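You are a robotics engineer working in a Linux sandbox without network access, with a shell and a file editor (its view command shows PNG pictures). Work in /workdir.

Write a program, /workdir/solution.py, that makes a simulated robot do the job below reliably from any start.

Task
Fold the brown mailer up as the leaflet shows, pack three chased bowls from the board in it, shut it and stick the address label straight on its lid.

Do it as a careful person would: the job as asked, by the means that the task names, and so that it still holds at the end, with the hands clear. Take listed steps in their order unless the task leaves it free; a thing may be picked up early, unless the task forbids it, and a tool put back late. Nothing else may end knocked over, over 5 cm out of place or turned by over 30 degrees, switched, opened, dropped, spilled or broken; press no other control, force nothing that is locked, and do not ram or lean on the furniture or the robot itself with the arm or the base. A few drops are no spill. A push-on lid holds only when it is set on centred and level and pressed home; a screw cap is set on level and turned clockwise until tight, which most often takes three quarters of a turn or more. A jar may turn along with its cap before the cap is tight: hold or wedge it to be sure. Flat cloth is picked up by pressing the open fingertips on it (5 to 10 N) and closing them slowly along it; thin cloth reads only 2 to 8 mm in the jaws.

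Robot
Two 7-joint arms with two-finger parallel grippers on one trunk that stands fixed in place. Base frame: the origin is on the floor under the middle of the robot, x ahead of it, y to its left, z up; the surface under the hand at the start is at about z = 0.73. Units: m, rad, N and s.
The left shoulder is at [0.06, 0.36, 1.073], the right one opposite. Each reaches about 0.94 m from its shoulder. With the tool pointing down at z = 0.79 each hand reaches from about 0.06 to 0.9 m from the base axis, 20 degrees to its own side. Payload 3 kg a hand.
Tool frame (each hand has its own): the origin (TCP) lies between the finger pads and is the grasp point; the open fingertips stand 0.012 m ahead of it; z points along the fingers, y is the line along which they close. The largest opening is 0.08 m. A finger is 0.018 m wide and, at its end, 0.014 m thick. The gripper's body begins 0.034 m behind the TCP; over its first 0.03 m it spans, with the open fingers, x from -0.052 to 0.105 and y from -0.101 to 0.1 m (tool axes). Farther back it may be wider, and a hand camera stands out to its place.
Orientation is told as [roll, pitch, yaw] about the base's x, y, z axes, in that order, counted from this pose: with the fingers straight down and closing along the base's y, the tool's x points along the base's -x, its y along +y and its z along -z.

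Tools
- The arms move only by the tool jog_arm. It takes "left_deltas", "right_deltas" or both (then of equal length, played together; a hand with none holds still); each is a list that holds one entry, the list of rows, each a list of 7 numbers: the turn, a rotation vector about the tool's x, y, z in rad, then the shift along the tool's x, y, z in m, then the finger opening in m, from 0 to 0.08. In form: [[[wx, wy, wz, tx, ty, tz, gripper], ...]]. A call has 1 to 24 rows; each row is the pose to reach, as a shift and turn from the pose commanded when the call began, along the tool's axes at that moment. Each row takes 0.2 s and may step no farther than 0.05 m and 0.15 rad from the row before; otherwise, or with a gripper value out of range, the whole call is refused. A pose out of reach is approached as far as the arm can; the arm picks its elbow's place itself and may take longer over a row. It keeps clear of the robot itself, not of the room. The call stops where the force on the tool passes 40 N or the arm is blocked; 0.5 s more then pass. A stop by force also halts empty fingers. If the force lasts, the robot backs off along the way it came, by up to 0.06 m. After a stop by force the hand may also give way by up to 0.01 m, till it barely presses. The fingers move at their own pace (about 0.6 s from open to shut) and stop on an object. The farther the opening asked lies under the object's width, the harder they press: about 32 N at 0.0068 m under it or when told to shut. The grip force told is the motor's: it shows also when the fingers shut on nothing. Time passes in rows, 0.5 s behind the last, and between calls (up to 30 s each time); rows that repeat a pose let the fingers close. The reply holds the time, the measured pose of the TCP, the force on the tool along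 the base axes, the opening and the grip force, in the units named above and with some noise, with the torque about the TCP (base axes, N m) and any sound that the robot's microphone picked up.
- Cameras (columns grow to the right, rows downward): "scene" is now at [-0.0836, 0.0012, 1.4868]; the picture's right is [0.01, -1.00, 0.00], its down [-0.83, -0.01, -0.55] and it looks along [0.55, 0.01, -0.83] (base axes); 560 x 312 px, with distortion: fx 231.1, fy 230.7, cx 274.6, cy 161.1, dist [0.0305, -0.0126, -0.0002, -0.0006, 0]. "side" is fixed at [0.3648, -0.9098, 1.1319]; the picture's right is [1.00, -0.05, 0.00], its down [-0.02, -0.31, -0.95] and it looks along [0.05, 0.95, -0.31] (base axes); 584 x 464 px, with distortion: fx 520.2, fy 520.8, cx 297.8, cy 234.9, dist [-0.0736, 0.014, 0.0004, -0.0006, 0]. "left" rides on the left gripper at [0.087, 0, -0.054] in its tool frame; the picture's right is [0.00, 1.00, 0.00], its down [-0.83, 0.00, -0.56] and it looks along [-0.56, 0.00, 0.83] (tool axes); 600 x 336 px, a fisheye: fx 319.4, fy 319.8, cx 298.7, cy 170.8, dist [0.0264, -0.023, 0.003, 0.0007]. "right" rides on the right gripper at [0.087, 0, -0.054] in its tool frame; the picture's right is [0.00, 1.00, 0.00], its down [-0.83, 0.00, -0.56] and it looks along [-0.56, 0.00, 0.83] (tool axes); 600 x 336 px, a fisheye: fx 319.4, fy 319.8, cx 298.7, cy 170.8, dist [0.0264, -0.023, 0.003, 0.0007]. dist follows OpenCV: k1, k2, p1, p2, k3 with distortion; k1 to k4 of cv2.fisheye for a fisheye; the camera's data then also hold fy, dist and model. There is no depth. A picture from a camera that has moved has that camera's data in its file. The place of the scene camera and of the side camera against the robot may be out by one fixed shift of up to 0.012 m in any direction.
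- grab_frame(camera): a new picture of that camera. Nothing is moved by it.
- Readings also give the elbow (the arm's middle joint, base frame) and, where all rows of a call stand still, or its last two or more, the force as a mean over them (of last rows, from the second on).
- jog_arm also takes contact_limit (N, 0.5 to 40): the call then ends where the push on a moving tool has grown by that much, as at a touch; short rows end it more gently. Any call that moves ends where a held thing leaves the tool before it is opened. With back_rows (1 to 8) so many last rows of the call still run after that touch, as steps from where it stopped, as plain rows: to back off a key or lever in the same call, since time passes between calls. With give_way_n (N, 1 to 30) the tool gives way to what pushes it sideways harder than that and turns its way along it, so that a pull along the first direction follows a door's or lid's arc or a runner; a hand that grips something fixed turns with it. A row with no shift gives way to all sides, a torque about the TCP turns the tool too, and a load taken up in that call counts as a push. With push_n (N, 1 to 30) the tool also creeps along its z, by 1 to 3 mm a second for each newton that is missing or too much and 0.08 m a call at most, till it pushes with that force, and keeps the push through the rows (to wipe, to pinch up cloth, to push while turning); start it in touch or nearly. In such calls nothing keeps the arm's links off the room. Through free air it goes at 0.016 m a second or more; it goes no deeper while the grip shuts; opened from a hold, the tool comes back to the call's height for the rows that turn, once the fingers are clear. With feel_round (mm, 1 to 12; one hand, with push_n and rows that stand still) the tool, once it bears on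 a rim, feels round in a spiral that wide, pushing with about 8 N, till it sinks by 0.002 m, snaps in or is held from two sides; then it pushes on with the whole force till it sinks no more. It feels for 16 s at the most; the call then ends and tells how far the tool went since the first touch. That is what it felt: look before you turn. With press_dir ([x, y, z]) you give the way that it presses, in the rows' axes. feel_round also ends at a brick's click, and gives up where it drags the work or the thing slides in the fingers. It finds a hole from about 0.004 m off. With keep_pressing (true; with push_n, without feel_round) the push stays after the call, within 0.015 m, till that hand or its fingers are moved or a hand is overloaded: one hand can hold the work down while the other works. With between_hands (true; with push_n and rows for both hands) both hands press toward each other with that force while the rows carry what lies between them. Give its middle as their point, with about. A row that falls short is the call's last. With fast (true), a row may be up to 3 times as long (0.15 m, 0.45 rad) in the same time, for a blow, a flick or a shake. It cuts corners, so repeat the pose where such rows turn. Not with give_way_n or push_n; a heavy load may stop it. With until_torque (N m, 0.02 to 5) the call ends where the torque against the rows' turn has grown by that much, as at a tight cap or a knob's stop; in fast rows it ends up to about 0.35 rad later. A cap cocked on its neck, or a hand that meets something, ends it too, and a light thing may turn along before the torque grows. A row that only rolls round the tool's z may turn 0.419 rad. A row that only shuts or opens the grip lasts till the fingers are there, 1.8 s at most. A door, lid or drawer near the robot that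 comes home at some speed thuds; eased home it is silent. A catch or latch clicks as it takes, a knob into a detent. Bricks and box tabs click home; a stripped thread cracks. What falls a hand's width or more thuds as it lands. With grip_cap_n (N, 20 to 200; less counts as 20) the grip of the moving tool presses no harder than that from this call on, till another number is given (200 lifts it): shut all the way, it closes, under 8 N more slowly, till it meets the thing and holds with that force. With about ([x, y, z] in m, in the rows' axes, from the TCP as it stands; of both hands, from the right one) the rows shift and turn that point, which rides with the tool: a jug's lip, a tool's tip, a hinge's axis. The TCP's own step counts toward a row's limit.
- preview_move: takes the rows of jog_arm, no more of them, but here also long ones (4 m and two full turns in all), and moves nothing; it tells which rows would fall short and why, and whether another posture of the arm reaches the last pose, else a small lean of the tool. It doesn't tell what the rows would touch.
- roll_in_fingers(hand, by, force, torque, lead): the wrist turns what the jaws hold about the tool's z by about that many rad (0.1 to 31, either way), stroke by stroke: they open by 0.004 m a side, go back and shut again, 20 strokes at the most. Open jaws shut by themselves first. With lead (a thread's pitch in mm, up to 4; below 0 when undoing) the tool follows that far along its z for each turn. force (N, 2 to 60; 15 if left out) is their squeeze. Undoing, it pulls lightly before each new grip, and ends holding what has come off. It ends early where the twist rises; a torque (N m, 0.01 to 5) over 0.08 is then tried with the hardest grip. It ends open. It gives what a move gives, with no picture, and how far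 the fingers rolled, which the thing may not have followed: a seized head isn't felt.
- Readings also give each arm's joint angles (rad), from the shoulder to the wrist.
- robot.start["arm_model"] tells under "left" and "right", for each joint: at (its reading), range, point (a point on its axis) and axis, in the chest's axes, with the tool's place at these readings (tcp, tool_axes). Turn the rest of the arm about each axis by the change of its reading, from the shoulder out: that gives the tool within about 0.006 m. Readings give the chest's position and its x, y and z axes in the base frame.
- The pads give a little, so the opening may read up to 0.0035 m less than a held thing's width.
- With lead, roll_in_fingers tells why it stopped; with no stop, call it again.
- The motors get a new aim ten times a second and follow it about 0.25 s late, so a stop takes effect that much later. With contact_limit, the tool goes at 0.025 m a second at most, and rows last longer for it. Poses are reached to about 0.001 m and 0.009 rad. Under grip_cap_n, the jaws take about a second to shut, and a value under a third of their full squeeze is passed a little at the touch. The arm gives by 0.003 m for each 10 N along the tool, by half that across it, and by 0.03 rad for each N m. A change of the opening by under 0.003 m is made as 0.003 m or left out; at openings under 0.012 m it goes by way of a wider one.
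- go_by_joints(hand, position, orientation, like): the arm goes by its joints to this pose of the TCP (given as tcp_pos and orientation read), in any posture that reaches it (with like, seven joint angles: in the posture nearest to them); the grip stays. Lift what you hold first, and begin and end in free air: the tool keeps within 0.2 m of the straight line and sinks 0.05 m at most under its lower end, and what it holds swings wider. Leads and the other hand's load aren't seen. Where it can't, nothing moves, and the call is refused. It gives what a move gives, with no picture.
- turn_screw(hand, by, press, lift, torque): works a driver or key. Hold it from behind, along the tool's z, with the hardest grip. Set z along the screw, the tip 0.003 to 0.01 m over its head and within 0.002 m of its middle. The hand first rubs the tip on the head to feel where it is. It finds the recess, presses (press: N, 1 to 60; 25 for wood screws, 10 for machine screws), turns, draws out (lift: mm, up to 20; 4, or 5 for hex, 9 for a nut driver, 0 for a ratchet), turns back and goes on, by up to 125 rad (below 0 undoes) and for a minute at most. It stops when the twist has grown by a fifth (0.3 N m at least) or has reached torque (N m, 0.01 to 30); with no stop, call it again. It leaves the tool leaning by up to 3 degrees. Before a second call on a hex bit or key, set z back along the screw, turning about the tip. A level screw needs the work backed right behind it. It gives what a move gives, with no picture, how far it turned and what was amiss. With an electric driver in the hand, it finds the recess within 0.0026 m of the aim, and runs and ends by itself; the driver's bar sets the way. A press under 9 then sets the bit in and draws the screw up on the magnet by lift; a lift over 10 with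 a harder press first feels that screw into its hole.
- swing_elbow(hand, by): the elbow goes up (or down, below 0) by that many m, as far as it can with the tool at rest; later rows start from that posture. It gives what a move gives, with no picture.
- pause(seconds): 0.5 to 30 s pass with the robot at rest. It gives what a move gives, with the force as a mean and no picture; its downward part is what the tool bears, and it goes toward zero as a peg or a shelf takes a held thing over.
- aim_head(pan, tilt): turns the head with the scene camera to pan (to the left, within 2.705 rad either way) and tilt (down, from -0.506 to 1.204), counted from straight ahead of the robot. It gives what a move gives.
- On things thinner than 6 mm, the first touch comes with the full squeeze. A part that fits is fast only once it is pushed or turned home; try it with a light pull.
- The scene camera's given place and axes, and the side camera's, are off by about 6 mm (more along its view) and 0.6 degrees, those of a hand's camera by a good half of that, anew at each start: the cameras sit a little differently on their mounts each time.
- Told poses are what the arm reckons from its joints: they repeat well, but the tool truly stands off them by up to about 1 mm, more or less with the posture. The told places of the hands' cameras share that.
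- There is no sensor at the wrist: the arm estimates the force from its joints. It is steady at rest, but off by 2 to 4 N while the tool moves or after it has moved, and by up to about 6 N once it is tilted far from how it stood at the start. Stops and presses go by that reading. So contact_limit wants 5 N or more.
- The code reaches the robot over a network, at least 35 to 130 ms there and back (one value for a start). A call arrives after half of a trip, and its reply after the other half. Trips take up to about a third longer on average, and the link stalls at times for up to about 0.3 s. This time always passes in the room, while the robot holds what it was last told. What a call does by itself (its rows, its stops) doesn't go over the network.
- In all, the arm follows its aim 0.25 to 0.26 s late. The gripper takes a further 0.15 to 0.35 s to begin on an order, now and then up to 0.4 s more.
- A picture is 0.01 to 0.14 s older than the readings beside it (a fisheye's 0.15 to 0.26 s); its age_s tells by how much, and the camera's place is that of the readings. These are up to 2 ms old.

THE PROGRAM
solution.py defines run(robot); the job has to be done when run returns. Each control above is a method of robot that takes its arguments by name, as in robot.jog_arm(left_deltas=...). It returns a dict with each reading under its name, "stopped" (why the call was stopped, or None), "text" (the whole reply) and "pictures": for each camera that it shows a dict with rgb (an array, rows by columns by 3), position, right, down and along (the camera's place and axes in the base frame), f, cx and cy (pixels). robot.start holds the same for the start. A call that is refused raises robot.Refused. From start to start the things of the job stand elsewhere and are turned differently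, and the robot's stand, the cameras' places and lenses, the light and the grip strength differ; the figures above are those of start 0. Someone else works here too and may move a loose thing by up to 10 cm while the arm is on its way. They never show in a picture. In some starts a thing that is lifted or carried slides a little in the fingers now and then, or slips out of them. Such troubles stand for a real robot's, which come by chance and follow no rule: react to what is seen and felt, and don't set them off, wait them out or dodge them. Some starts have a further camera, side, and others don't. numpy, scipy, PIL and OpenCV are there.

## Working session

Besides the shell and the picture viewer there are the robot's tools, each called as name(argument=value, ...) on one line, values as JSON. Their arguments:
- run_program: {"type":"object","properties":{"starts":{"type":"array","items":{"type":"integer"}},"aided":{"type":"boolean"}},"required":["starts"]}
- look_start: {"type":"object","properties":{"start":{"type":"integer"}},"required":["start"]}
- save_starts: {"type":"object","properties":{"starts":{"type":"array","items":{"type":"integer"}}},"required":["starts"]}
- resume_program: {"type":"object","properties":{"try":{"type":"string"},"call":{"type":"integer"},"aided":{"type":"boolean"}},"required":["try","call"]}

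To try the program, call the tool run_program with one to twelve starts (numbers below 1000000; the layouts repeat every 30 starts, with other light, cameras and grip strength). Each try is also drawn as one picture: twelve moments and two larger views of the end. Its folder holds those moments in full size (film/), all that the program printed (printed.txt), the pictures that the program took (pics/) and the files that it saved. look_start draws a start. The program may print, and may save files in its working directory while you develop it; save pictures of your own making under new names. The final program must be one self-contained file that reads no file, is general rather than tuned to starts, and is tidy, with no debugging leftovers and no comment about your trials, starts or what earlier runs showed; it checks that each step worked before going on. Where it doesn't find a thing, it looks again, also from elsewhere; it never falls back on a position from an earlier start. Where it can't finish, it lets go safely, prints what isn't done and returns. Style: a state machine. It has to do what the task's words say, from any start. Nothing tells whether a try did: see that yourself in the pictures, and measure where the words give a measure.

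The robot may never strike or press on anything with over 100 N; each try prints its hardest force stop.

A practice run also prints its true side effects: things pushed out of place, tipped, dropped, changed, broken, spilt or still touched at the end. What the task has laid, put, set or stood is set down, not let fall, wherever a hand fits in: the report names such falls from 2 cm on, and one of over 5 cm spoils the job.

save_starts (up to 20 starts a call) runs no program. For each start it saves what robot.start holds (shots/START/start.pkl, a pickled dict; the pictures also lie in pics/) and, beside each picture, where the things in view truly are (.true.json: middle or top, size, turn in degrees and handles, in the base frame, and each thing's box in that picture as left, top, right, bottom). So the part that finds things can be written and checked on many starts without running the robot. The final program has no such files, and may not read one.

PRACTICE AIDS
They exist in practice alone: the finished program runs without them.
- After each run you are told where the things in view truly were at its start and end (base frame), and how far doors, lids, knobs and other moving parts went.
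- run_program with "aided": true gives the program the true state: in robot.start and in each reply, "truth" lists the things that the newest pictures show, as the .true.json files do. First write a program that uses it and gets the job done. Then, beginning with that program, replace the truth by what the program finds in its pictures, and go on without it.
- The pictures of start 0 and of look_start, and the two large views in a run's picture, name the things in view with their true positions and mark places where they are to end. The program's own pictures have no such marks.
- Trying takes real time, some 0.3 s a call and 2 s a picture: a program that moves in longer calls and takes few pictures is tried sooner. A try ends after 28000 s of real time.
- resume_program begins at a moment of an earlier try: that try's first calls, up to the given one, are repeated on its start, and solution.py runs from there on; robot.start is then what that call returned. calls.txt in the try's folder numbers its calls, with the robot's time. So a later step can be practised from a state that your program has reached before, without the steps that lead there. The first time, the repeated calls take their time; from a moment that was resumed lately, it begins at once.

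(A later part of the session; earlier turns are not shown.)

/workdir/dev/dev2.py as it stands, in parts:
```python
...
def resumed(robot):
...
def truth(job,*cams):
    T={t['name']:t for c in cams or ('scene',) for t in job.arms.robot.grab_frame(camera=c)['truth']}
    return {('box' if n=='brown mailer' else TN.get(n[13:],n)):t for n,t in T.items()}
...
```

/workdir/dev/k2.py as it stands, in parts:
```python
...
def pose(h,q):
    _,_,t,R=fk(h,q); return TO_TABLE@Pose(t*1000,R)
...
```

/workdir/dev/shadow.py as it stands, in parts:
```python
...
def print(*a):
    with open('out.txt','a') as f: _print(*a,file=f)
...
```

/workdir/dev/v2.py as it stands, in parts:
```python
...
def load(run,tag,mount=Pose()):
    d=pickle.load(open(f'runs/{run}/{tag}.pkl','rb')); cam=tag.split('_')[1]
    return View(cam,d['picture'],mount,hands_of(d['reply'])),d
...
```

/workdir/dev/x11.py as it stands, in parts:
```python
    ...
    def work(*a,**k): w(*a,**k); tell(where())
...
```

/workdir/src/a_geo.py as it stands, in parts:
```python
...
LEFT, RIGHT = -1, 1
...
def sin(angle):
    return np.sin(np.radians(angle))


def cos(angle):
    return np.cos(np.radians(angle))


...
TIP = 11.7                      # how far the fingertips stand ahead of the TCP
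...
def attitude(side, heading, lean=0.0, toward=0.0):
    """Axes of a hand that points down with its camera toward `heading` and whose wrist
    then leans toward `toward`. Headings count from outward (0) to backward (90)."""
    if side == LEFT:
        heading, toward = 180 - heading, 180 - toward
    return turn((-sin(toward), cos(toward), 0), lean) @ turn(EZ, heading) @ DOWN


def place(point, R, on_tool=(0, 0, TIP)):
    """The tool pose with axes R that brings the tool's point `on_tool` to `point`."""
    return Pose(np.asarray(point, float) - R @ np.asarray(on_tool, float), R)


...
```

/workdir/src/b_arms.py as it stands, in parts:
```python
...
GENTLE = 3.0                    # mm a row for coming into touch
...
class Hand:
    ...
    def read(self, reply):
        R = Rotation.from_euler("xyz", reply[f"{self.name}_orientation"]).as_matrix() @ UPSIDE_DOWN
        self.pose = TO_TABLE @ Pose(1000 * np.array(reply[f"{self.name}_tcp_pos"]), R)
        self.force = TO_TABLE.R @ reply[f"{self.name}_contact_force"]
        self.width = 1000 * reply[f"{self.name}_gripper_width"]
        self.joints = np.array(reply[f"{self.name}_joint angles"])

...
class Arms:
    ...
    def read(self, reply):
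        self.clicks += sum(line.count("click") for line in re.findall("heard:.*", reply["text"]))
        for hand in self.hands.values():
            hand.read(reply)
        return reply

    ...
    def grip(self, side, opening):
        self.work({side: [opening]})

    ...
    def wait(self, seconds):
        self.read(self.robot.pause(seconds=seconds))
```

```bash
cd /workdir; for r in 090 091 092 093 094 095 096 097 098; do echo "== $r"; cat runs/${r}_*/out.txt | sed -e 's/tip=\[//; s/  */ /g' | cut -c1-170 | tail -22; done
```

```text
== 090
[shut] t=408 l -123.1 494.6 14.4] e=[-0.3 0.1 7.4] F=[-6.1 -6.5 17.7] w=9.4
 [90.1, 71.1, 109.0, 86.8, 91.5, 89.6, None] clicks 0
 !! heard: click, click t=411 
[shut] t=413 l -123.1 495.4 10.4] e=[-0.4 0.9 5.4] F=[-2.8 -3.5 10.2] w=9.4
 [90.0, 86.2, 94.3, 88.0, 91.4, 89.6, None] clicks 2
[up] t=416 l -123.2 493.5 79.9] e=[0. 0. 0.] F=[ 0.9 -1.1 -0.6] w=26.4
 [89.5, 86.0, 93.3, 88.0, 91.4, 89.5, None] clicks 2
[pushed 90] t=425 l -82.4 430.1 42.1] e=[ 0.4 -0. 0.1] F=[ 1. -1.6 1.2] w=0.0
 [89.5, 86.0, 93.3, 88.1, 91.4, 89.5, None] clicks 2
[left] t=428 l -122.9 494.4 66.9] e=[0. 0. 0.] F=[-0.9 -1.2 1.2] w=0.0
 [89.5, 86.0, 93.3, 88.1, 91.4, 89.5, None] clicks 2
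[pressed] t=431 l -122. 494.8 56.4] e=[0.8 0.4 8.4] F=[-1.9 -8.2 18.9] w=0.0
 [90.5, 87.5, 92.9, 88.1, 91.4, 90.0, None] clicks 2
== 091
shut z=14.4 F=[-1.3 -1.1 2.9] w=9.4 [90.0, 70.8, 109.3, 86.7, 91.4] tab 97.0 2.50 clicks 0
drag z=14.4 F=[-4.4 -5.4 18.3] w=9.4 [90.0, 71.0, 109.1, 86.7, 91.5] tab 97.0 2.48 clicks 0
open26 z=14.4 F=[ 0.4 -1.5 -1. ] w=26.4 [89.7, 75.5, 103.4, 86.7, 91.4] tab 95.7 2.03 clicks 0
 !! heard: click, click t=412 
shut z=10.5 F=[-4.1 -4.1 12.2] w=9.4 [89.9, 87.0, 93.5, 87.9, 91.4] tab 97.0 0.66 clicks 2
drag z=10.4 F=[-7.1 -7.7 25.4] w=9.4 [90.2, 87.1, 93.5, 87.9, 91.4] tab 97.1 0.62 clicks 2
open26 z=10.6 F=[ 0.6 -2.9 0.7] w=26.4 [89.5, 86.8, 92.4, 88.0, 91.4] tab 95.7 0.74 clicks 2
shut z=9.9 F=[-6.2 -4.2 19.4] w=9.4 [90.0, 90.8, 89.7, 88.1, 91.4] tab 97.0 0.21 clicks 2
open26 z=10.0 F=[-0.8 -1.8 2.1] w=26.4 [89.5, 89.9, 89.4, 88.1, 91.4] tab 95.8 0.38 clicks 2
shut z=9.9 F=[-4.3 0.4 8.5] w=9.4 [89.9, 91.0, 89.6, 88.1, 91.4] tab 97.1 0.20 clicks 2
open12 z=10.2 F=[-0.2 0.3 0.1] w=12.4 [89.5, 90.0, 89.2, 88.1, 91.4] tab 95.7 0.37 clicks 2
shut z=10.1 F=[-2.9 -0.3 5. ] w=9.4 [90.0, 91.4, 89.2, 88.1, 91.4] tab 97.1 0.14 clicks 2
drag z=10.1 F=[-6.1 -5.5 20.3] w=9.4 [90.3, 91.4, 89.2, 88.1, 91.4] tab 97.1 0.11 clicks 2
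open12 z=10.1 F=[ 0.7 -2.4 0.3] w=12.4 [89.5, 90.1, 89.1, 88.1, 91.4] tab 95.7 0.36 clicks 2
shut z=9.9 F=[-4.1 -3.5 9.7] w=9.4 [89.9, 90.8, 89.7, 88.2, 91.4] tab 97.0 0.22 clicks 2
open26 z=10.1 F=[ 0.7 -1.1 -1.1] w=26.4 [89.5, 89.5, 89.7, 88.2, 91.4] tab 95.7 0.43 clicks 2
press z=10.2 F=[-3.2 -7.9 18.1] w=26.4 [90.5, 89.5, 89.7, 88.2, 91.4] tab 95.8 0.30 clicks 2
== 092
shut -123.1 494.1 15.3] F=[-0.7 -0.9 -2.4] w=9.4 [90.0, 70.7, 109.4, 86.9, 91.4] tab 97.0 2.51 clicks 0
open12 -121.7 494.3 16.6] F=[-0.8 -1.7 -0.1] w=12.2 [89.6, 77.1, 101.9, 86.9, 91.4] tab 95.7 1.86 clicks 0
 !! heard: click, click t=410 
press -121.9 494.1 11.2] F=[-0.2 -4.4 10.1] w=12.2 [89.6, 80.5, 98.6, 88.0, 91.4] tab 95.7 1.46 clicks 2
== 093
shut -123.4 494.1 12.6] F=[-3.3 -1.5 -2.6] w=9.2 [90.0, 70.6, 109.5, 86.9, 91.4] tab 97.0 2.53 clicks 0
open26 -122.9 494.3 13.1] F=[-0.3 -0.6 0.3] w=26.2 [89.8, 69.6, 108.9, 86.9, 91.4] tab 95.5 2.68 clicks 0
press -122.8 494.7 12.3] F=[-1.9 -4.3 13.3] w=26.2 [89.9, 69.7, 108.7, 86.9, 91.4] tab 95.4 2.66 clicks 0
to12 -123.2 494.7 12.3] F=[-1.2 -5.8 12.9] w=12.2 [89.8, 69.8, 108.6, 86.9, 91.4] tab 95.4 2.66 clicks 0
press -123.2 494.7 12.3] F=[-1.3 -5.4 13.4] w=12.2 [89.8, 69.8, 108.5, 86.9, 91.4] tab 95.3 2.67 clicks 0
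tilt1 -123.9 494.7 12.4] F=[-1. -3.3 11.5] w=12.4 [89.9, 69.5, 108.8, 86.9, 91.4] tab 95.3 2.68 clicks 0
tilt2 -124.1 494.7 12.4] F=[-0.2 -5.9 13. ] w=12.6 [90.2, 69.1, 109.3, 86.9, 91.4] tab 95.4 2.68 clicks 0
tilt3 -124.4 494.8 12.5] F=[ 1.9 -4.5 11.7] w=13.3 [90.5, 68.7, 109.6, 86.9, 91.4] tab 95.3 2.69 clicks 0
tilt4 -124.5 494.8 12.5] F=[ 1.4 -0.5 11.3] w=13.3 [90.3, 68.8, 109.5, 86.9, 91.4] tab 95.3 2.71 clicks 0
tilt5 -125. 494.9 12.5] F=[ 4.5 -1.3 9.8] w=13.6 [89.9, 69.4, 109.2, 86.9, 91.4] tab 95.6 2.69 clicks 0
tilt6 -125.1 494.9 12.6] F=[ 6. -2.5 10.3] w=13.6 [89.9, 69.4, 109.3, 86.9, 91.4] tab 95.7 2.68 clicks 0
tilt7 -125.7 495.3 12.5] F=[ 6.6 -0.5 7.9] w=13.4 [89.9, 69.4, 109.3, 86.9, 91.4] tab 95.7 2.68 clicks 0
tilt8 -125.9 495.3 12.4] F=[ 7.5 -0.1 7.5] w=13.6 [89.9, 69.4, 109.4, 86.9, 91.4] tab 95.8 2.68 clicks 0
== 094
shut -124. 494.6 13.5] F=[ 0.1 -0.8 -2. ] w=9.2 [90.0, 69.4, 110.6, 86.9, 91.6] tab 96.9 2.66 clicks 0
open12 -123.5 494.7 14.2] F=[-0.8 -1.2 -1.2] w=12.2 [89.7, 69.8, 107.6, 86.9, 91.6] tab 94.5 2.72 clicks 0
pulled -123.7 494.3 15.4] F=[ 0.2 -0.8 -5.1] w=9.2 [90.0, 69.2, 110.8, 86.8, 91.6] tab 96.9 2.68 clicks 0
open26 -123.4 494.6 18.1] F=[-0.2 -0.5 1.5] w=26.4 [88.8, 69.9, 96.5, 86.8, 91.6] tab 84.2 4.53 clicks 0
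shut -123.8 495.2 16.4] F=[-0.1 -2.2 8. ] w=9.2 [90.0, 69.5, 110.6, 86.8, 91.6] tab 97.0 2.65 clicks 0
open12 -123.2 494.8 16.6] F=[ 2.7 -0.9 0.3] w=13.3 [89.5, 70.7, 103.7, 86.8, 91.6] tab 91.6 2.88 clicks 0
pulled -123.7 494.4 16.6] F=[-0.9 -1.1 -0.3] w=9.2 [90.0, 69.3, 110.7, 86.8, 91.6] tab 96.9 2.67 clicks 0
open26 -123.2 494.5 18.1] F=[ 0.4 -1.8 0.5] w=26.4 [88.8, 69.6, 97.1, 86.8, 91.6] tab 84.5 4.49 clicks 0
shut -123.7 494.8 15.5] F=[ 0.3 -1.3 5.4] w=9.2 [90.0, 69.5, 110.6, 86.8, 91.6] tab 97.0 2.65 clicks 0
open12 -123.5 494.8 15.5] F=[ 1.2 -0.1 -1.6] w=12.6 [89.8, 69.7, 107.8, 86.8, 91.6] tab 94.5 2.71 clicks 0
pulled -123.2 494.5 16.7] F=[ 0.5 -0.8 -1.9] w=9.2 [90.0, 69.3, 110.8, 86.8, 91.6] tab 97.0 2.67 clicks 0
open26 -123. 494.6 17.8] F=[1.5 0.8 1.8] w=26.4 [88.8, 69.5, 97.1, 86.8, 91.6] tab 84.4 4.52 clicks 0
shut -123.9 494.7 15.7] F=[-0.6 1.2 5.9] w=9.2 [90.0, 69.2, 110.9, 86.8, 91.6] tab 97.0 2.68 clicks 0
open12 -123.2 494.6 15.7] F=[ 2.6 -0.7 0. ] w=13.3 [89.5, 70.4, 104.3, 86.8, 91.6] tab 91.9 2.88 clicks 0
pulled -123.8 494.2 16.5] F=[ 1.6 0.6 -4.2] w=9.2 [90.0, 69.2, 110.8, 86.8, 91.6] tab 96.9 2.68 clicks 0
open26 -123.6 494.7 18. ] F=[ 1.4 -0.1 -0.2] w=26.5 [88.8, 69.3, 97.5, 86.8, 91.6] tab 84.6 4.50 clicks 0
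shut -123.7 493.9 15.5] F=[-0.5 -0.8 5.5] w=9.2 [90.0, 69.5, 110.6, 86.8, 91.6] tab 97.0 2.65 clicks 0
open12 -123.6 493.8 15.5] F=[ 1.1 -0.6 -0.8] w=12.6 [89.8, 69.7, 107.8, 86.8, 91.6] tab 94.5 2.71 clicks 0
press -122.9 494.5 12.2] F=[-5.5 -7.3 20.7] w=12.2 [89.8, 70.0, 107.4, 86.8, 91.6] tab 94.4 2.68 clicks 0
shut -122.9 494.3 12.4] F=[ 0.2 -0.5 -0.1] w=9.2 [90.0, 69.3, 110.7, 86.8, 91.6] tab 96.9 2.67 clicks 0
open12 -122.2 494.4 12.7] F=[ 1.9 0.6 -0.7] w=13.4 [89.5, 70.2, 104.6, 86.7, 91.6] tab 92.0 2.89 clicks 0
press -122.2 494.8 12.4] F=[ 2. -4.6 14.2] w=13.4 [89.5, 70.3, 104.5, 86.7, 91.6] tab 92.0 2.88 clicks 0
== 095
shut -123.4 493.7 12.7] F=[-2.8 -0.5 0.3] w=9.2 [90.0, 70.5, 109.6, 86.9, 91.4] tab 97.0 2.54 clicks 0
open26 -122.8 493.7 13.1] F=[-0.3 -1.1 0.5] w=26.2 [89.6, 76.2, 102.8, 86.9, 91.4] tab 95.7 1.96 clicks 0
 !! heard: click, click t=413 
press -122.5 494.9 10.9] F=[ 1.4 -3.9 11.5] w=26.2 [90.1, 81.4, 97.7, 88.0, 91.4] tab 95.7 1.30 clicks 2
light9 2.7 -123.6 494.2 14.8] F=[-0.8 -1.5 0.9] w=9.9 [89.6, 81.6, 98.4, 88.1, 91.4] tab 96.6 1.33 clicks 2
press9 2.8 -123.6 495.6 10.9] F=[-2.2 -2.2 2.8] w=9.5 [89.6, 82.1, 98.3, 88.1, 91.4] tab 96.9 1.27 clicks 2
== 096
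shut -124.2 493.9 16. ] F=[-3.4 -1.5 -7.2] w=9.2 [90.0, 70.2, 109.9, 86.9, 91.5] tab 97.0 2.57 clicks 0
open14 -123.1 494.1 18.5] F=[-0.1 -3.3 0.6] w=14.3 [89.8, 69.6, 108.9, 86.9, 91.4] tab 95.5 2.68 clicks 0
press -123. 495.5 12.2] F=[-0.5 -3.4 11.7] w=14.3 [89.9, 69.8, 108.7, 86.9, 91.4] tab 95.5 2.65 clicks 0
light9 4.3 -123.4 494.3 13.3] F=[-2.7 -0.6 0.6] w=10.2 [90.0, 69.2, 109.5, 86.9, 91.4] tab 95.7 2.69 clicks 0
 !! heard: click, click t=418 
press9 3.0 -123.6 494.7 11.4] F=[-2.5 -1.7 4.4] w=9.7 [89.9, 80.0, 100.0, 87.9, 91.4] tab 96.6 1.47 clicks 2
== 097
press_tabs_home:7 -126.6 493.4 11.4] F=[-2.6 -1.3 -1.1] w=29.6 [59.6, 31.8, 88.3, 87.0, 92.3] clicks 0
press_tabs_home:9 -127. 493.5 9.7] F=[ -8.8 -10.2 18. ] w=29.6 [58.8, 32.9, 88.0, 87.0, 91.5] clicks 0
press_tabs_home:11 -126.3 493.5 10.5] F=[-4. -3.7 0.5] w=29.6 [59.6, 32.3, 87.9, 86.9, 91.9] clicks 0
press_tabs_home:7 -126.5 493.7 11.4] F=[-4.4 0. -0.4] w=29.6 [59.8, 31.6, 88.4, 86.9, 92.3] clicks 0
press_tabs_home:9 -127. 493.5 9.5] F=[-8. -9.2 17.9] w=29.6 [58.9, 32.8, 88.1, 86.9, 91.5] clicks 0
press_tabs_home:11 -126.2 493.7 10.3] F=[-4. -2.1 0.1] w=29.6 [59.8, 32.1, 88.0, 86.9, 91.9] clicks 0
press_tabs_home:7 -126.4 493.8 11.5] F=[-3. -0.4 -0.8] w=29.6 [59.9, 31.5, 88.5, 86.9, 92.3] clicks 0
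press_tabs_home:9 -126.9 493.8 9.5] F=[-9.5 -9.3 15.7] w=29.6 [59.1, 32.7, 88.2, 86.9, 91.6] clicks 0
press_tabs_home:11 -126.4 494. 10.8] F=[-3.2 -4.3 -1.9] w=29.6 [59.9, 31.9, 88.2, 86.9, 92.1] clicks 0
press_tabs_home:7 -126.3 494. 11.3] F=[-2.3 -0.7 -1.5] w=29.6 [60.1, 31.4, 88.6, 86.9, 92.3] clicks 0
press_tabs_home:9 -126.9 493.9 9.5] F=[-10.6 -10.1 14.6] w=29.6 [59.2, 32.6, 88.4, 86.9, 91.6] clicks 0
press_tabs_home:11 -126.3 494.3 10.3] F=[-5.5 -3.3 -1.5] w=29.6 [60.0, 31.7, 88.3, 86.9, 92.0] clicks 0
press_tabs_home:7 -126.2 494. 11.3] F=[-3.9 -0.1 -1.1] w=29.6 [60.2, 31.3, 88.7, 86.9, 92.3] clicks 0
press_tabs_home:9 -126.8 493.8 9.7] F=[ -9.4 -10.9 16.9] w=29.6 [59.3, 32.4, 88.5, 86.9, 91.7] clicks 0
press_tabs_home:11 -126.1 494.2 10.5] F=[-4.2 -3.5 -0.1] w=29.6 [60.2, 31.6, 88.5, 86.8, 92.3] clicks 0
press_tabs_home:7 -126. 494. 11.1] F=[-3.8 -1.6 -0.2] w=29.6 [60.4, 31.1, 88.8, 86.8, 92.3] clicks 0
press_tabs_home:9 -126.9 493.9 9.4] F=[-8. -9.2 17.1] w=29.6 [59.5, 32.3, 88.6, 86.8, 91.7] clicks 0
press_tabs_home:11 -126.2 494.2 10.6] F=[-3.8 -2.3 1. ] w=29.6 [60.3, 31.5, 88.5, 86.8, 92.2] clicks 0
press_tabs_home:7 -126. 494.1 11.3] F=[-3.4 -1.2 -0.5] w=29.6 [60.4, 31.2, 88.7, 86.8, 92.3] clicks 0
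press_tabs_home:9 -126.6 494.4 9.4] F=[-8.8 -9.7 17.8] w=29.6 [59.5, 32.3, 88.6, 86.8, 91.7] clicks 0
press_tabs_home:11 -126.3 494.5 10.5] F=[-5. -1.1 0. ] w=29.6 [60.3, 31.5, 88.5, 86.8, 92.2] clicks 0
end -129. 492.5 96.1] F=[-8.4 -4.9 -8.3] w=36.4 [81.0, -35.1, 125.2, 86.7, 60.6] clicks 0
== 098
press_tabs_home:9 -124.5 493.9 14. ] F=[ 0.6 -1.6 -0.3] w=14.5 [89.8, 69.6, 108.7, 86.8, 91.6] clicks 0
press_tabs_home:11 -124.4 495.1 12.2] F=[-4.4 -8.2 22.2] w=9.4 [89.9, 70.1, 110.0, 86.8, 91.6] clicks 0
press_tabs_home:13 -124.3 494.9 12.3] F=[0.2 0.3 1.6] w=9.4 [89.9, 70.2, 109.8, 86.8, 91.6] clicks 0
press_tabs_home:9 -123.9 494.8 14.1] F=[ 1.4 -2. -1.5] w=14.5 [89.7, 69.8, 106.6, 86.8, 91.6] clicks 0
press_tabs_home:11 -124. 495.4 12.1] F=[ 0.5 -7.6 21.5] w=9.4 [89.9, 70.2, 109.9, 86.8, 91.6] clicks 0
press_tabs_home:13 -124. 495.4 12.2] F=[ 4.4 -1.3 2.3] w=9.4 [89.9, 70.3, 109.8, 86.8, 91.6] clicks 0
press_tabs_home:9 -124.3 494.4 13.8] F=[ 1. -1.6 0.7] w=14.5 [89.7, 69.7, 107.4, 86.8, 91.6] clicks 0
press_tabs_home:11 -124.1 495.5 12.4] F=[-1.4 -6.6 21.3] w=9.4 [89.9, 70.1, 109.9, 86.8, 91.6] clicks 0
press_tabs_home:13 -124.1 495.5 12.5] F=[ 2.6 -0.3 1.7] w=9.4 [89.9, 70.2, 109.9, 86.8, 91.6] clicks 0
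press_tabs_home:9 -123.9 494.8 13.9] F=[ 2.1 -0.8 -0.5] w=14.6 [89.5, 70.1, 105.0, 86.8, 91.6] clicks 0
press_tabs_home:11 -124.1 495.3 12.2] F=[-1.5 -6.1 21.8] w=10.7 [89.8, 69.6, 108.7, 86.8, 91.6] clicks 0
press_tabs_home:13 -124. 494.8 12.3] F=[2.4 0.4 3.4] w=10.5 [89.8, 69.6, 108.7, 86.8, 91.6] clicks 0
press_tabs_home:9 -124.3 494.6 14. ] F=[ 2.5 -0.9 -2.2] w=13.8 [89.7, 69.8, 106.6, 86.8, 91.6] clicks 0
press_tabs_home:11 -124. 495.4 12.2] F=[-1.6 -4.8 22.6] w=9.5 [89.9, 70.3, 109.5, 86.8, 91.6] clicks 0
press_tabs_home:13 -124.2 495.4 12.3] F=[2.5 2. 3.1] w=9.4 [89.9, 70.4, 109.6, 86.8, 91.6] clicks 0
press_tabs_home:9 -124.3 494.5 13.9] F=[-0.9 -0.3 -0.4] w=14.6 [89.7, 69.8, 106.9, 86.8, 91.6] clicks 0
press_tabs_home:11 -124.2 495.8 12.2] F=[-0.9 -6.5 21.4] w=9.4 [89.9, 70.1, 109.9, 86.8, 91.6] clicks 0
press_tabs_home:13 -124.2 495.7 12.2] F=[ 0.3 -0.8 3.3] w=9.4 [89.9, 70.3, 109.7, 86.8, 91.6] clicks 0
press_tabs_home:9 -124.1 494.6 13.3] F=[ 4.2 -0.3 -0.5] w=15.0 [89.5, 70.4, 104.3, 86.8, 91.6] clicks 0
press_tabs_home:11 -124.5 494.7 12.4] F=[-3.2 -7.8 22.2] w=9.4 [90.0, 69.7, 110.3, 86.8, 91.6] clicks 0
press_tabs_home:13 -124.5 494.8 12.5] F=[ 0.5 -1.7 4. ] w=9.4 [89.9, 70.0, 110.1, 86.8, 91.6] clicks 0
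end -124.5 494.3 99.8] F=[ 0.7 -2.6 -0.2] w=70.0 [51.7, 51.4, 65.7, 86.8, 91.6] clicks 0
```

```bash
cd /workdir; cat dev/lg.py; python3 - <<'E'
import pickle,glob
f=open(glob.glob('runs/098_*/log.pkl')[0],'rb'); L=[]
while f.peek(1): L.append(pickle.load(f))
print(L[-1].keys())
for r in L[-45:-14]:
    print({k:(v if not hasattr(v,'round') else v.round(1)) for k,v in r.items() if k in('time','where')}, r.get('text','')[-0:0], [ (k,r[k]) for k in r if 'finger' in k or 'width' in k])
E
```

```text
import sys,pickle,numpy as np
np.set_printoptions(precision=1,suppress=True,linewidth=220)
f=open(f'/workdir/runs/{sys.argv[1]}/log.pkl','rb'); L=[]
while f.peek(1): L.append(pickle.load(f))
a,b=float(sys.argv[2]),float(sys.argv[3])
H=sys.argv[4] if len(sys.argv)>4 else 'lr'
T=lambda p:np.array([-p[1],p[0],p[2]])
for i,r in enumerate(L):
    if a<=r['time']<=b:
        o=[]
        for h,k in (('left',-1),('right',1)):
            if h[0] in H:
                p=T(np.array(r[h+'_tcp_pos'])*1000)-(0,0,730)
                o.append(f"{h[0]} {p} F{np.round(T(r[h+'_contact_force']))} w{1000*r[h+'_gripper_width']:.0f}"+(f" q{np.round(r[h+'_joint angles'],2).tolist()}" if 'q' in H else ''))
        print(f"{r['time']:.0f}",*o,r['where'])
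dict_keys(['stopped', 'text', 'time', 'left_tcp_pos', 'left_orientation', 'left_contact_force', 'left_wrist_torque', 'left_gripper_width', 'left_finger_force', 'left_joint angles', 'left_elbow', 'right_tcp_pos', 'right_orientation', 'right_contact_force', 'right_wrist_torque', 'right_gripper_width', 'right_finger_force', 'right_joint angles', 'right_elbow', "left joints allow a turn about the tool's z of", 'chest position', 'chest axes', 'head pan, tilt', 'where', 'aim', 'job'])
{'time': 426.3, 'where': 'roll_side:29'}  [('left_gripper_width', 0.0158), ('left_finger_force', 11.7), ('right_gripper_width', 0.0029), ('right_finger_force', 23.1)]
{'time': 427.6, 'where': 'roll_side:30'}  [('left_gripper_width', 0.0143), ('left_finger_force', 8.2), ('right_gripper_width', 0.0029), ('right_finger_force', 22.8)]
{'time': 429.2, 'where': 'roll_side:31'}  [('left_gripper_width', 0.0092), ('left_finger_force', 22.9), ('right_gripper_width', 0.0029), ('right_finger_force', 23.3)]
{'time': 430.5, 'where': 'press_tabs_home:9'}  [('left_gripper_width', 0.0153), ('left_finger_force', 1.9), ('right_gripper_width', 0.0029), ('right_finger_force', 22.8)]
{'time': 431.8, 'where': 'press_tabs_home:10'}  [('left_gripper_width', 0.0105), ('left_finger_force', 4.2), ('right_gripper_width', 0.0029), ('right_finger_force', 23.2)]
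{'time': 433.6, 'where': 'press_tabs_home:11'}  [('left_gripper_width', 0.0105), ('left_finger_force', 5.1), ('right_gripper_width', 0.0029), ('right_finger_force', 22.5)]
{'time': 435.3, 'where': 'press_tabs_home:12'}  [('left_gripper_width', 0.0105), ('left_finger_force', 4.6), ('right_gripper_width', 0.0029), ('right_finger_force', 22.7)]
{'time': 436.4, 'where': 'press_tabs_home:13'}  [('left_gripper_width', 0.0105), ('left_finger_force', 5.3), ('right_gripper_width', 0.0029), ('right_finger_force', 23.1)]
{'time': 437.9, 'where': 'press_tabs_home:9'}  [('left_gripper_width', 0.0145), ('left_finger_force', 0.0), ('right_gripper_width', 0.0029), ('right_finger_force', 22.9)]
{'time': 439.4, 'where': 'press_tabs_home:10'}  [('left_gripper_width', 0.0094), ('left_finger_force', 10.6), ('right_gripper_width', 0.0029), ('right_finger_force', 23.1)]
{'time': 441.1, 'where': 'press_tabs_home:11'}  [('left_gripper_width', 0.0094), ('left_finger_force', 10.0), ('right_gripper_width', 0.0029), ('right_finger_force', 22.7)]
{'time': 442.8, 'where': 'press_tabs_home:12'}  [('left_gripper_width', 0.0094), ('left_finger_force', 10.3), ('right_gripper_width', 0.0029), ('right_finger_force', 22.9)]
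{'time': 444.0, 'where': 'press_tabs_home:13'}  [('left_gripper_width', 0.0094), ('left_finger_force', 10.2), ('right_gripper_width', 0.0029), ('right_finger_force', 23.6)]
{'time': 445.4, 'where': 'press_tabs_home:9'}  [('left_gripper_width', 0.0145), ('left_finger_force', 0.2), ('right_gripper_width', 0.0029), ('right_finger_force', 22.9)]
{'time': 446.7, 'where': 'press_tabs_home:10'}  [('left_gripper_width', 0.0094), ('left_finger_force', 6.0), ('right_gripper_width', 0.0029), ('right_finger_force', 22.8)]
{'time': 448.5, 'where': 'press_tabs_home:11'}  [('left_gripper_width', 0.0094), ('left_finger_force', 6.8), ('right_gripper_width', 0.0029), ('right_finger_force', 23.3)]
{'time': 450.2, 'where': 'press_tabs_home:12'}  [('left_gripper_width', 0.0094), ('left_finger_force', 6.2), ('right_gripper_width', 0.0029), ('right_finger_force', 22.8)]
{'time': 451.4, 'where': 'press_tabs_home:13'}  [('left_gripper_width', 0.0094), ('left_finger_force', 6.0), ('right_gripper_width', 0.0029), ('right_finger_force', 22.7)]
{'time': 452.8, 'where': 'press_tabs_home:9'}  [('left_gripper_width', 0.0145), ('left_finger_force', 0.3), ('right_gripper_width', 0.0029), ('right_finger_force', 22.4)]
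{'time': 453.9, 'where': 'press_tabs_home:10'}  [('left_gripper_width', 0.0094), ('left_finger_force', 15.4), ('right_gripper_width', 0.0029), ('right_finger_force', 22.9)]
{'time': 456.2, 'where': 'press_tabs_home:11'}  [('left_gripper_width', 0.0094), ('left_finger_force', 8.7), ('right_gripper_width', 0.0029), ('right_finger_force', 22.9)]
{'time': 457.9, 'where': 'press_tabs_home:12'}  [('left_gripper_width', 0.0094), ('left_finger_force', 9.5), ('right_gripper_width', 0.0029), ('right_finger_force', 23.4)]
{'time': 459.1, 'where': 'press_tabs_home:13'}  [('left_gripper_width', 0.0094), ('left_finger_force', 9.5), ('right_gripper_width', 0.0029), ('right_finger_force', 23.1)]
{'time': 460.5, 'where': 'press_tabs_home:9'}  [('left_gripper_width', 0.0146), ('left_finger_force', 0.1), ('right_gripper_width', 0.0029), ('right_finger_force', 22.4)]
{'time': 461.8, 'where': 'press_tabs_home:10'}  [('left_gripper_width', 0.0105), ('left_finger_force', 2.9), ('right_gripper_width', 0.0029), ('right_finger_force', 22.9)]
{'time': 463.5, 'where': 'press_tabs_home:11'}  [('left_gripper_width', 0.0107), ('left_finger_force', 3.0), ('right_gripper_width', 0.0029), ('right_finger_force', 22.9)]
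{'time': 465.3, 'where': 'press_tabs_home:12'}  [('left_gripper_width', 0.0107), ('left_finger_force', 3.6), ('right_gripper_width', 0.0029), ('right_finger_force', 23.1)]
{'time': 466.4, 'where': 'press_tabs_home:13'}  [('left_gripper_width', 0.0105), ('left_finger_force', 3.2), ('right_gripper_width', 0.0029), ('right_finger_force', 23.1)]
{'time': 467.8, 'where': 'press_tabs_home:9'}  [('left_gripper_width', 0.0138), ('left_finger_force', 0.3), ('right_gripper_width', 0.0029), ('right_finger_force', 23.0)]
{'time': 469.3, 'where': 'press_tabs_home:10'}  [('left_gripper_width', 0.0094), ('left_finger_force', 4.9), ('right_gripper_width', 0.0029), ('right_finger_force', 23.1)]
{'time': 471.1, 'where': 'press_tabs_home:11'}  [('left_gripper_width', 0.0095), ('left_finger_force', 4.7), ('right_gripper_width', 0.0029), ('right_finger_force', 23.0)]
```

```bash
cd /workdir; cat dev/dev2.py
```

```text
# ---- dev helpers
import pickle
np.set_printoptions(precision=1,suppress=True,linewidth=200)
def short(n): return ''.join(w[0] for w in n[13:].split()).upper() if 'lid'!=n[13:] else 'LID'
TN={'front wall':'front','back wall':'back','lid':'lid','tuck flap':'tuck'}
for _s in HAND.values():
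    TN.update({f'{_s} front ear':f'{_s} front ear',f'{_s} back ear':f'{_s} back ear',f'{_s} outer wall':f'{_s} outer',f'{_s} wall top':f'{_s} top',f'{_s} inner wall':f'{_s} inner',f'{_s} lid wing':f'{_s} wing'})
PRESET={}; LOG=[]
def reach(side,T):
    d=T.inverse()((side*360,60,343))+(0,0,207); return np.hypot(np.hypot(d[0],d[1])-88,d[2])
START=[None]
def fk(h,q,S=None):
    S=S or START[0]
    m=S['arm_model'][h]; R=np.eye(3); t=np.array(S['chest position'],float); P=[];A=[]
    for p,a,q0,qq in zip(m['point'],m['axis'],m['at'],q):
        p=np.array(p);a=np.array(a)/np.linalg.norm(a); P.append(R@p+t); A.append(R@a)
        r=Rotation.from_rotvec(a*(qq-q0)).as_matrix(); t=t+R@(p-r@p); R=R@r
    return np.array(P),np.array(A),R@np.array(m['tcp'])+t,R@np.array(m['tool_axes']).T
def caps(h,q):
    P,A,tcp,R=fk(h,q); W=P[5]; f=-A[4] if A[4]@(W-P[3])<0 else A[4]; n=A[5]*(-1 if h=='left' else 1); z=R[:,2]
    c7=tcp-0.207*z
    return {'fork':(W+.085*n,W+.085*n-.13*f,.043),'fore':(W-.26*f,W-.17*f+.03*n,.055),'l6':(W-.01*n,W+.04*n,.048),'l6b':(W,c7,.045),'l7':(c7-.04*z,c7+.09*z,.045),'body':(tcp-.07*z-.075*R[:,1],tcp-.07*z+.075*R[:,1],.03),'elbow':(P[3]-.06*A[3],P[3]+.06*A[3],.06)}
def segd(a,b,c,d):
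    s=np.linspace(0,1,12)[:,None]; p=a+s*(b-a); u=d-c; t=np.clip((p-c)@u/(u@u),0,1)[:,None]; return np.linalg.norm(p-c-t*u,axis=1).min()
def gap(ql,qr):
    L,R=caps('left',ql),caps('right',qr)
    return min((round(1000*(segd(a,b,c,d)-r-s)),i,j) for i,(a,b,r) in L.items() for j,(c,d,s) in R.items())
DRY=False
import sys
def where():
    f=sys._getframe(); o=[]
    while f:
        if isinstance(f.f_locals.get('self'),Job) and f.f_code.co_name not in('run','<lambda>','carry_out'): o.append(f'{f.f_code.co_name}:{f.f_lineno-f.f_code.co_firstlineno}'); job=f.f_locals['self']
        f=f.f_back
    return '<'.join(o[:2])
def snapshot():
    f=sys._getframe()
    while f:
        j=f.f_locals.get('self')
        if isinstance(j,Job) and hasattr(j,'labelled'):
            s=j.scene; P=lambda p:p and (p.p.tolist(),p.R.tolist())
            return dict(box=P(s.box),angles={k:float(v) for k,v in s.angles.items()},edge=s.edge and float(s.edge),board=P(s.board),label=P(s.label),loose=[b.tolist() for b in s.loose],packed=[b.tolist() for b in s.packed],mounts={c:P(m) for c,m in s.mounts.items()},redness={c:float(v) for c,v in s.card_redness.items()},holding=list(j.holding),berth=P(j.berth),latched=list(j.latched))
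        f=f.f_back
def resumed(robot):
    job=Job(robot); s=job.scene; S=STATE; P=lambda p:Pose(p[0],np.array(p[1]))
    s.box=P(S['box']); s.angles.update(S['angles']); s.edge=S['edge']; s.board=P(S['board']); s.set_label(P(S['label'])); s.loose=[np.array(b) for b in S['loose']]; s.packed=[np.array(b) for b in S['packed']]
    s.mounts.update({c:P(m) for c,m in S['mounts'].items()}); s.card_redness=S['redness']; job.holding=set(S['holding']); job.berth=P(S.get('berth') or S['box']); job.latched=set(S['latched'])
    for k,h in job.arms.hands.items():
        if robot.start[h.name+'_finger_force']>5: h.opening=0.0
        h.grips=k in job.holding
        a=P(S['aim'][k])
        if np.linalg.norm(a.p-h.pose.p)<15: h.aim=a
    return job
def go_on(job,first,last=99):
    S=job.states()[first:last]; job.states=lambda:S; job.run()
def truth(job,*cams):
    T={t['name']:t for c in cams or ('scene',) for t in job.arms.robot.grab_frame(camera=c)['truth']}
    return {('box' if n=='brown mailer' else TN.get(n[13:],n)):t for n,t in T.items()}
Arms0=Arms
class Arms(Arms0):
    def __init__(s,robot):
        START[0]=robot.start; s.reply=robot.start; super().__init__(robot)
    def read(s,r):
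        super().read(r); s.reply=r
        if DRY: return r
        LOG.append({**{k:v for k,v in r.items() if k not in ('pictures','truth')},'where':where(),'aim':{k:(s[k].aim.p,s[k].aim.R) for k in HAND},'job':snapshot()}); pickle.dump(LOG[-1],open('log.pkl','ab'))
        g=gap(r['left_joint angles'],r['right_joint angles'])
        if g[0]<15: print('   gap',g,f"t={r['time']:.0f}",where())
        for l in s.reply['text'].split('\n'):
            if l and not l.startswith(('time','left_','right_','chest','head','left joints allow','right joints allow','stops so far')): print('   !!',l[:130],f"t={r['time']:.0f}",where())
        return r
    def sh(s,tag,*sides):
        o=f'[{tag}] t={s.reply["time"]:.0f}'
        for k in sides:
            h=s[k]; o+=f' {h.name[0]} tip={h.pose((0,0,TIP))} e={h.pose.p-h.aim.p} F={h.force} w={h.width:.1f}'
        print(o)
```

```bash
cd /workdir; cat > dev/x12.py <<'E'
def run(robot):
    job=resumed(robot); side=LEFT; A=job.arms
    def astride(z,yaw=0,x=100): return job.box @ place((side*x,-5,z),attitude(side,-90+yaw))
    def tell(tag):
        T=truth(job,'scene','left')
        v=[T.get(k,{}).get('now') for k in ('left outer','left top','left inner','front','back')]
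        o,t,i=v[:3]; x=103.2+53.2*cos(o)+6.7*cos(o+t)+54.4*cos(o+t+i); z=1.5+53.2*sin(o)+6.7*sin(o+t)+54.4*sin(o+t+i)
        h=A[side]; print(tag,f'z={h.pose((0,0,TIP))[2]:.1f} F={h.force} w={h.width:.1f} g={A.reply["left_finger_force"]}',v,f'tab {x:.1f} {z:.2f}',f'yaw {T["box"]["yaw"]}','clicks',A.clicks)
    def sync(): A[side].aim=A[side].pose
    A[side].opening=20
    job.work({side:[12,astride(13,0,99)]},GENTLE); job.wait(0.5)
    A.grip(side, 0); job.wait(1)
    job.work({side: [astride(18)]}, GENTLE); tell('pulled')
    A.grip(side, 15); sync(); tell('open15')
    job.work({side: [astride(14)]}, GENTLE)
    A.grip(side,10); job.wait(0.5); tell('light')
    job.work({side: [astride(9)]}, GENTLE); tell('press')
    for y in range(2,19,2):
        job.work({side: [astride(9,y-1.5),astride(9,y-1),astride(9,y-.5),astride(9,y)]}, GENTLE); tell(f'yaw{y}')
        if A.clicks: break
    job.work({side: [astride(9)]}, GENTLE); tell('back')
E
dev/res 086_start20 402 x12.py
```

```text
try 086_start20 call 208 t 401.6 roll_side:27<fold_side:10
```

resume_program(try="086_start20", call=208, aided=true)

```text
start 20: the program ran to its end; ended at 417 s after 24 calls; force stops 0; side effects: parcel flap is still touched; parcel left side is still touched; parcel left inner is still touched; parcel left roll is still touched; picture: runs/099_start20/film.png
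truly, at the start (base frame, m): brown mailer middle [0.408, 0.052, 0.731], turned -116.0 degrees; chased bowl middle [0.545, 0.368, 0.751], turned -92.0 degrees; brown mailer inside top [0.412, 0.05, 0.733], turned -116.0 degrees; chased bowl middle [0.45, 0.372, 0.751], turned -92.0 degrees; chased bowl middle [0.355, 0.376, 0.751], turned -92.0 degrees; address label middle [0.451, -0.298, 0.805], turned -70.0 degrees; brown mailer right back ear middle [0.428, -0.098, 0.731], turned to 0.0 degrees (shut 90.0, open 0.0); brown mailer right outer wall middle [0.351, -0.065, 0.731], turned to -0.0 degrees (shut 90.0, open 0.0); brown mailer right wall top middle [0.338, -0.092, 0.731], turned to 0.0 degrees (shut 90.0, open 0.0); brown mailer back wall middle [0.485, 0.014, 0.731], turned to -0.0 degrees (shut 90.0, open 0.0); brown mailer right inner wall middle [0.325, -0.118, 0.731], turned to 0.0 degrees (shut 90.0, open 0.0); board middle [0.45, 0.372, 0.735], turned -92.0 degrees; brown mailer right front ear middle [0.277, -0.024, 0.731], turned to -0.0 degrees (shut 90.0, open 0.0); brown mailer right lid wing middle [0.513, -0.124, 0.731], turned to 0.0 degrees (shut 90.0, open 0.0); brown mailer front wall middle [0.332, 0.089, 0.731], turned to 0.0 degrees (shut 90.0, open 0.0); brown mailer lid middle [0.56, -0.023, 0.731], turned to -0.0 degrees (shut 90.0, open 0.0)
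truly, at the end (base frame, m): brown mailer middle [0.502, 0.024, 0.731], turned -90.0 degrees; chased bowl middle [0.545, 0.368, 0.751], turned -92.0 degrees; brown mailer inside top [0.506, 0.024, 0.733], turned -90.0 degrees; chased bowl middle [0.45, 0.372, 0.751], turned -92.0 degrees; chased bowl middle [0.355, 0.376, 0.751], turned -92.0 degrees; address label middle [0.451, -0.298, 0.805], turned -70.0 degrees; brown mailer left outer wall middle [0.502, 0.127, 0.758], turned to 89.6 degrees (shut 90.0, open 0.0); brown mailer left inner wall middle [0.502, 0.121, 0.759], turned to 97.6 degrees (shut 90.0, open 0.0); brown mailer left front ear middle [0.468, 0.124, 0.758], turned to 89.5 degrees (shut 90.0, open 0.0); brown mailer left wall top middle [0.502, 0.124, 0.785], turned to 82.6 degrees (shut 90.0, open 0.0); brown mailer tuck flap middle [0.55, 0.024, 0.922], turned to -0.7 degrees (shut 90.0, open 0.0); brown mailer left back ear middle [0.534, 0.124, 0.756], turned to 89.5 degrees (shut 90.0, open 0.0); brown mailer lid middle [0.556, 0.024, 0.842], turned to 2.6 degrees (shut 90.0, open 0.0); brown mailer left lid wing middle [0.555, 0.135, 0.843], turned to -0.7 degrees (shut 90.0, open 0.0); brown mailer front wall middle [0.442, 0.023, 0.758], turned to 88.0 degrees (shut 90.0, open 0.0); brown mailer right lid wing middle [0.556, -0.087, 0.843], turned to -0.7 degrees (shut 90.0, open 0.0)
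truly, parts that move: brown mailer right back ear turns from 90 (shut) to 0 (open) degrees: 0 at the start, -34.6 to 0.4 on the way, -10.1 at the end; brown mailer right outer wall turns from 90 (shut) to 0 (open) degrees: -0 at the start, -0 to 0.4 on the way, 0.1 at the end; brown mailer right wall top turns from 90 (shut) to 0 (open) degrees: 0 at the start, 0 to 0 on the way, 0 at the end; brown mailer back wall turns from 90 (shut) to 0 (open) degrees: -0 at the start, -0 to 150 on the way, 91.4 at the end; brown mailer right inner wall turns from 90 (shut) to 0 (open) degrees: 0 at the start, 0 to 0 on the way, 0 at the end; brown mailer right front ear turns from 90 (shut) to 0 (open) degrees: -0 at the start, -49.9 to -0 on the way, -25.4 at the end; brown mailer right lid wing turns from 90 (shut) to 0 (open) degrees: 0 at the start, -0.7 to 0.6 on the way, -0.7 at the end; brown mailer front wall turns from 90 (shut) to 0 (open) degrees: 0 at the start, 0 to 153.8 on the way, 88 at the end
```

```bash
cd /workdir; cat runs/099_*/out.txt
```

```text
pulled z=15.9 F=[-0.9  0.6 -4.8] w=9.4 g=22.7 [90.0, 70.9, 109.3, 86.8, None] tab 97.1 2.49 yaw -89.0 clicks 0
open15 z=18.4 F=[-0.2 -1.6  0. ] w=15.3 g=0.1 [89.6, 76.0, 103.0, 86.8, None] tab 95.8 1.98 yaw -90.0 clicks 0
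light z=14.3 F=[ 0.9 -2.1 -0.3] w=10.4 g=0.4 [89.7, 76.9, 102.1, 86.8, None] tab 95.7 1.87 yaw -90.0 clicks 0
   !! heard: click, click t=414 
press z=11.2 F=[-2.  -2.5  7.6] w=10.5 g=0.6 [89.6, 80.9, 98.2, 88.0, None] tab 95.7 1.42 yaw -90.0 clicks 2
yaw2 z=11.0 F=[-1.5 -2.3  7.5] w=10.0 g=2.5 [89.6, 82.6, 97.6, 88.0, None] tab 96.7 1.21 yaw -90.0 clicks 2
back z=10.9 F=[-0.  -2.3  5.6] w=9.7 g=1.4 [89.6, 82.6, 97.6, 88.0, None] tab 96.7 1.21 yaw -90.0 clicks 2
```

```bash
cd /workdir; python3 - <<'E'
s=open('dev/x12.py').read()
s=s.replace("""    job.work({side: [astride(18)]}, GENTLE); tell('pulled')
    A.grip(side, 15); sync(); tell('open15')
""","""    job.work({side: [astride(20)]}, GENTLE); tell('pulled')
    A.grip(side, 26); sync(); tell('open26')
    job.work({side: [astride(14)]}, GENTLE)
    A.grip(side, 0); job.work({side: [astride(17)]}, GENTLE); tell('pulled')
    A.grip(side, 15); sync(); tell('open15')
""")
open('dev/x12.py','w').write(s)
E
dev/res 086_start20 402 x12.py
```

```text
try 086_start20 call 208 t 401.6 roll_side:27<fold_side:10
```

resume_program(try="086_start20", call=208, aided=true)

```text
start 20: the program ran to its end; ended at 421 s after 32 calls; force stops 0; side effects: parcel flap is still touched; parcel left side is still touched; parcel left roll is still touched; picture: runs/100_start20/film.png
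truly, at the start (base frame, m): brown mailer middle [0.408, 0.052, 0.731], turned -116.0 degrees; chased bowl middle [0.545, 0.368, 0.751], turned -92.0 degrees; brown mailer inside top [0.412, 0.05, 0.733], turned -116.0 degrees; chased bowl middle [0.45, 0.372, 0.751], turned -92.0 degrees; chased bowl middle [0.355, 0.376, 0.751], turned -92.0 degrees; address label middle [0.451, -0.298, 0.805], turned -70.0 degrees; brown mailer right back ear middle [0.428, -0.098, 0.731], turned to 0.0 degrees (shut 90.0, open 0.0); brown mailer right outer wall middle [0.351, -0.065, 0.731], turned to -0.0 degrees (shut 90.0, open 0.0); brown mailer right wall top middle [0.338, -0.092, 0.731], turned to 0.0 degrees (shut 90.0, open 0.0); brown mailer back wall middle [0.485, 0.014, 0.731], turned to -0.0 degrees (shut 90.0, open 0.0); brown mailer right inner wall middle [0.325, -0.118, 0.731], turned to 0.0 degrees (shut 90.0, open 0.0); board middle [0.45, 0.372, 0.735], turned -92.0 degrees; brown mailer right front ear middle [0.277, -0.024, 0.731], turned to -0.0 degrees (shut 90.0, open 0.0); brown mailer right lid wing middle [0.513, -0.124, 0.731], turned to 0.0 degrees (shut 90.0, open 0.0); brown mailer front wall middle [0.332, 0.089, 0.731], turned to 0.0 degrees (shut 90.0, open 0.0); brown mailer lid middle [0.56, -0.023, 0.731], turned to -0.0 degrees (shut 90.0, open 0.0)
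truly, at the end (base frame, m): brown mailer middle [0.502, 0.024, 0.731], turned -90.0 degrees; chased bowl middle [0.545, 0.368, 0.751], turned -92.0 degrees; brown mailer inside top [0.506, 0.024, 0.733], turned -90.0 degrees; chased bowl middle [0.45, 0.372, 0.751], turned -92.0 degrees; chased bowl middle [0.355, 0.376, 0.751], turned -92.0 degrees; address label middle [0.451, -0.298, 0.805], turned -70.0 degrees; brown mailer left outer wall middle [0.502, 0.127, 0.758], turned to 90.0 degrees (shut 90.0, open 0.0); brown mailer left inner wall middle [0.502, 0.12, 0.759], turned to 97.0 degrees (shut 90.0, open 0.0); brown mailer left front ear middle [0.468, 0.124, 0.758], turned to 89.6 degrees (shut 90.0, open 0.0); brown mailer left wall top middle [0.502, 0.123, 0.785], turned to 82.2 degrees (shut 90.0, open 0.0); brown mailer tuck flap middle [0.55, 0.024, 0.922], turned to -0.8 degrees (shut 90.0, open 0.0); brown mailer lid middle [0.556, 0.024, 0.842], turned to 2.8 degrees (shut 90.0, open 0.0); brown mailer left lid wing middle [0.555, 0.135, 0.843], turned to -0.7 degrees (shut 90.0, open 0.0); brown mailer front wall middle [0.443, 0.023, 0.758], turned to 88.1 degrees (shut 90.0, open 0.0); brown mailer right lid wing middle [0.557, -0.087, 0.843], turned to -0.7 degrees (shut 90.0, open 0.0); brown mailer back wall middle [0.561, 0.024, 0.758], turned to 91.4 degrees (shut 90.0, open 0.0)
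truly, parts that move: brown mailer right back ear turns from 90 (shut) to 0 (open) degrees: 0 at the start, 0 to 0 on the way, 0 at the end; brown mailer right outer wall turns from 90 (shut) to 0 (open) degrees: -0 at the start, -0 to -0 on the way, -0 at the end; brown mailer right wall top turns from 90 (shut) to 0 (open) degrees: 0 at the start, 0 to 0 on the way, 0 at the end; brown mailer back wall turns from 90 (shut) to 0 (open) degrees: -0 at the start, -0 to 91.5 on the way, 91.4 at the end; brown mailer right inner wall turns from 90 (shut) to 0 (open) degrees: 0 at the start, 0 to 0 on the way, 0 at the end; brown mailer right front ear turns from 90 (shut) to 0 (open) degrees: -0 at the start, -0 to -0 on the way, -0 at the end; brown mailer right lid wing turns from 90 (shut) to 0 (open) degrees: 0 at the start, -0.7 to 0 on the way, -0.7 at the end; brown mailer front wall turns from 90 (shut) to 0 (open) degrees: 0 at the start, 0 to 88.1 on the way, 88.1 at the end
```

```bash
cd /workdir; cat runs/100_*/out.txt
```

```text
pulled z=17.6 F=[-1.9  0.4 -7.2] w=9.4 g=23.5 [90.0, 70.8, 109.3, 86.7, 91.5] tab 97.0 2.50 yaw -89.0 clicks 0
open26 z=20.5 F=[ 0.1 -1.1  0.3] w=26.4 g=0.1 [89.7, 75.7, 103.3, 86.7, 91.4] tab 95.8 2.00 yaw -90.0 clicks 0
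pulled z=15.1 F=[ 1.8 -1.4 -5.6] w=9.4 g=23.6 [89.7, 77.8, 102.5, 86.7, 91.4] tab 96.9 1.75 yaw -90.0 clicks 0
open15 z=16.8 F=[ 0.7 -2.9  2.2] w=15.5 g=0.1 [89.6, 77.8, 101.2, 86.7, 91.4] tab 95.7 1.78 yaw -90.0 clicks 0
light z=13.1 F=[-0.7 -2.6  1.6] w=10.9 g=0.9 [89.6, 78.4, 100.7, 86.7, 91.4] tab 95.8 1.71 yaw -90.0 clicks 0
   !! heard: click, click t=419 
press z=11.0 F=[-1.7 -3.7  7.2] w=11.1 g=1.7 [89.6, 82.2, 97.0, 87.9, 91.4] tab 95.8 1.27 yaw -90.0 clicks 2
yaw2 z=11.0 F=[-1.3 -4.3  5.4] w=10.9 g=1.4 [90.2, 82.2, 97.0, 88.0, 91.4] tab 95.8 1.19 yaw -90.0 clicks 2
back z=11.0 F=[-3.5 -3.2  5.9] w=11.1 g=1.5 [90.0, 82.2, 97.0, 88.1, 91.4] tab 95.8 1.21 yaw -90.0 clicks 2
```

```bash
cd /workdir; python3 - <<'E'
s=open('dev/x12.py').read()
a=s.index("    job.work({side:[12,astride(13,0,99)]}"); b=s.index("    job.work({side: [astride(14)]}, GENTLE)\n    A.grip(side,10)")
s=s[:a]+"""    job.work({side:[astride(13,0,99)]},GENTLE)
    A.grip(side, 0); tell('shut')
    job.work({side: [astride(20)]}, GENTLE); tell('pulled')
    A.grip(side, 15); sync(); tell('open15')
"""+s[b:]
open('dev/x12.py','w').write(s)
E
dev/res 086_start20 402 x12.py
```

```text
try 086_start20 call 208 t 401.6 roll_side:27<fold_side:10
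```

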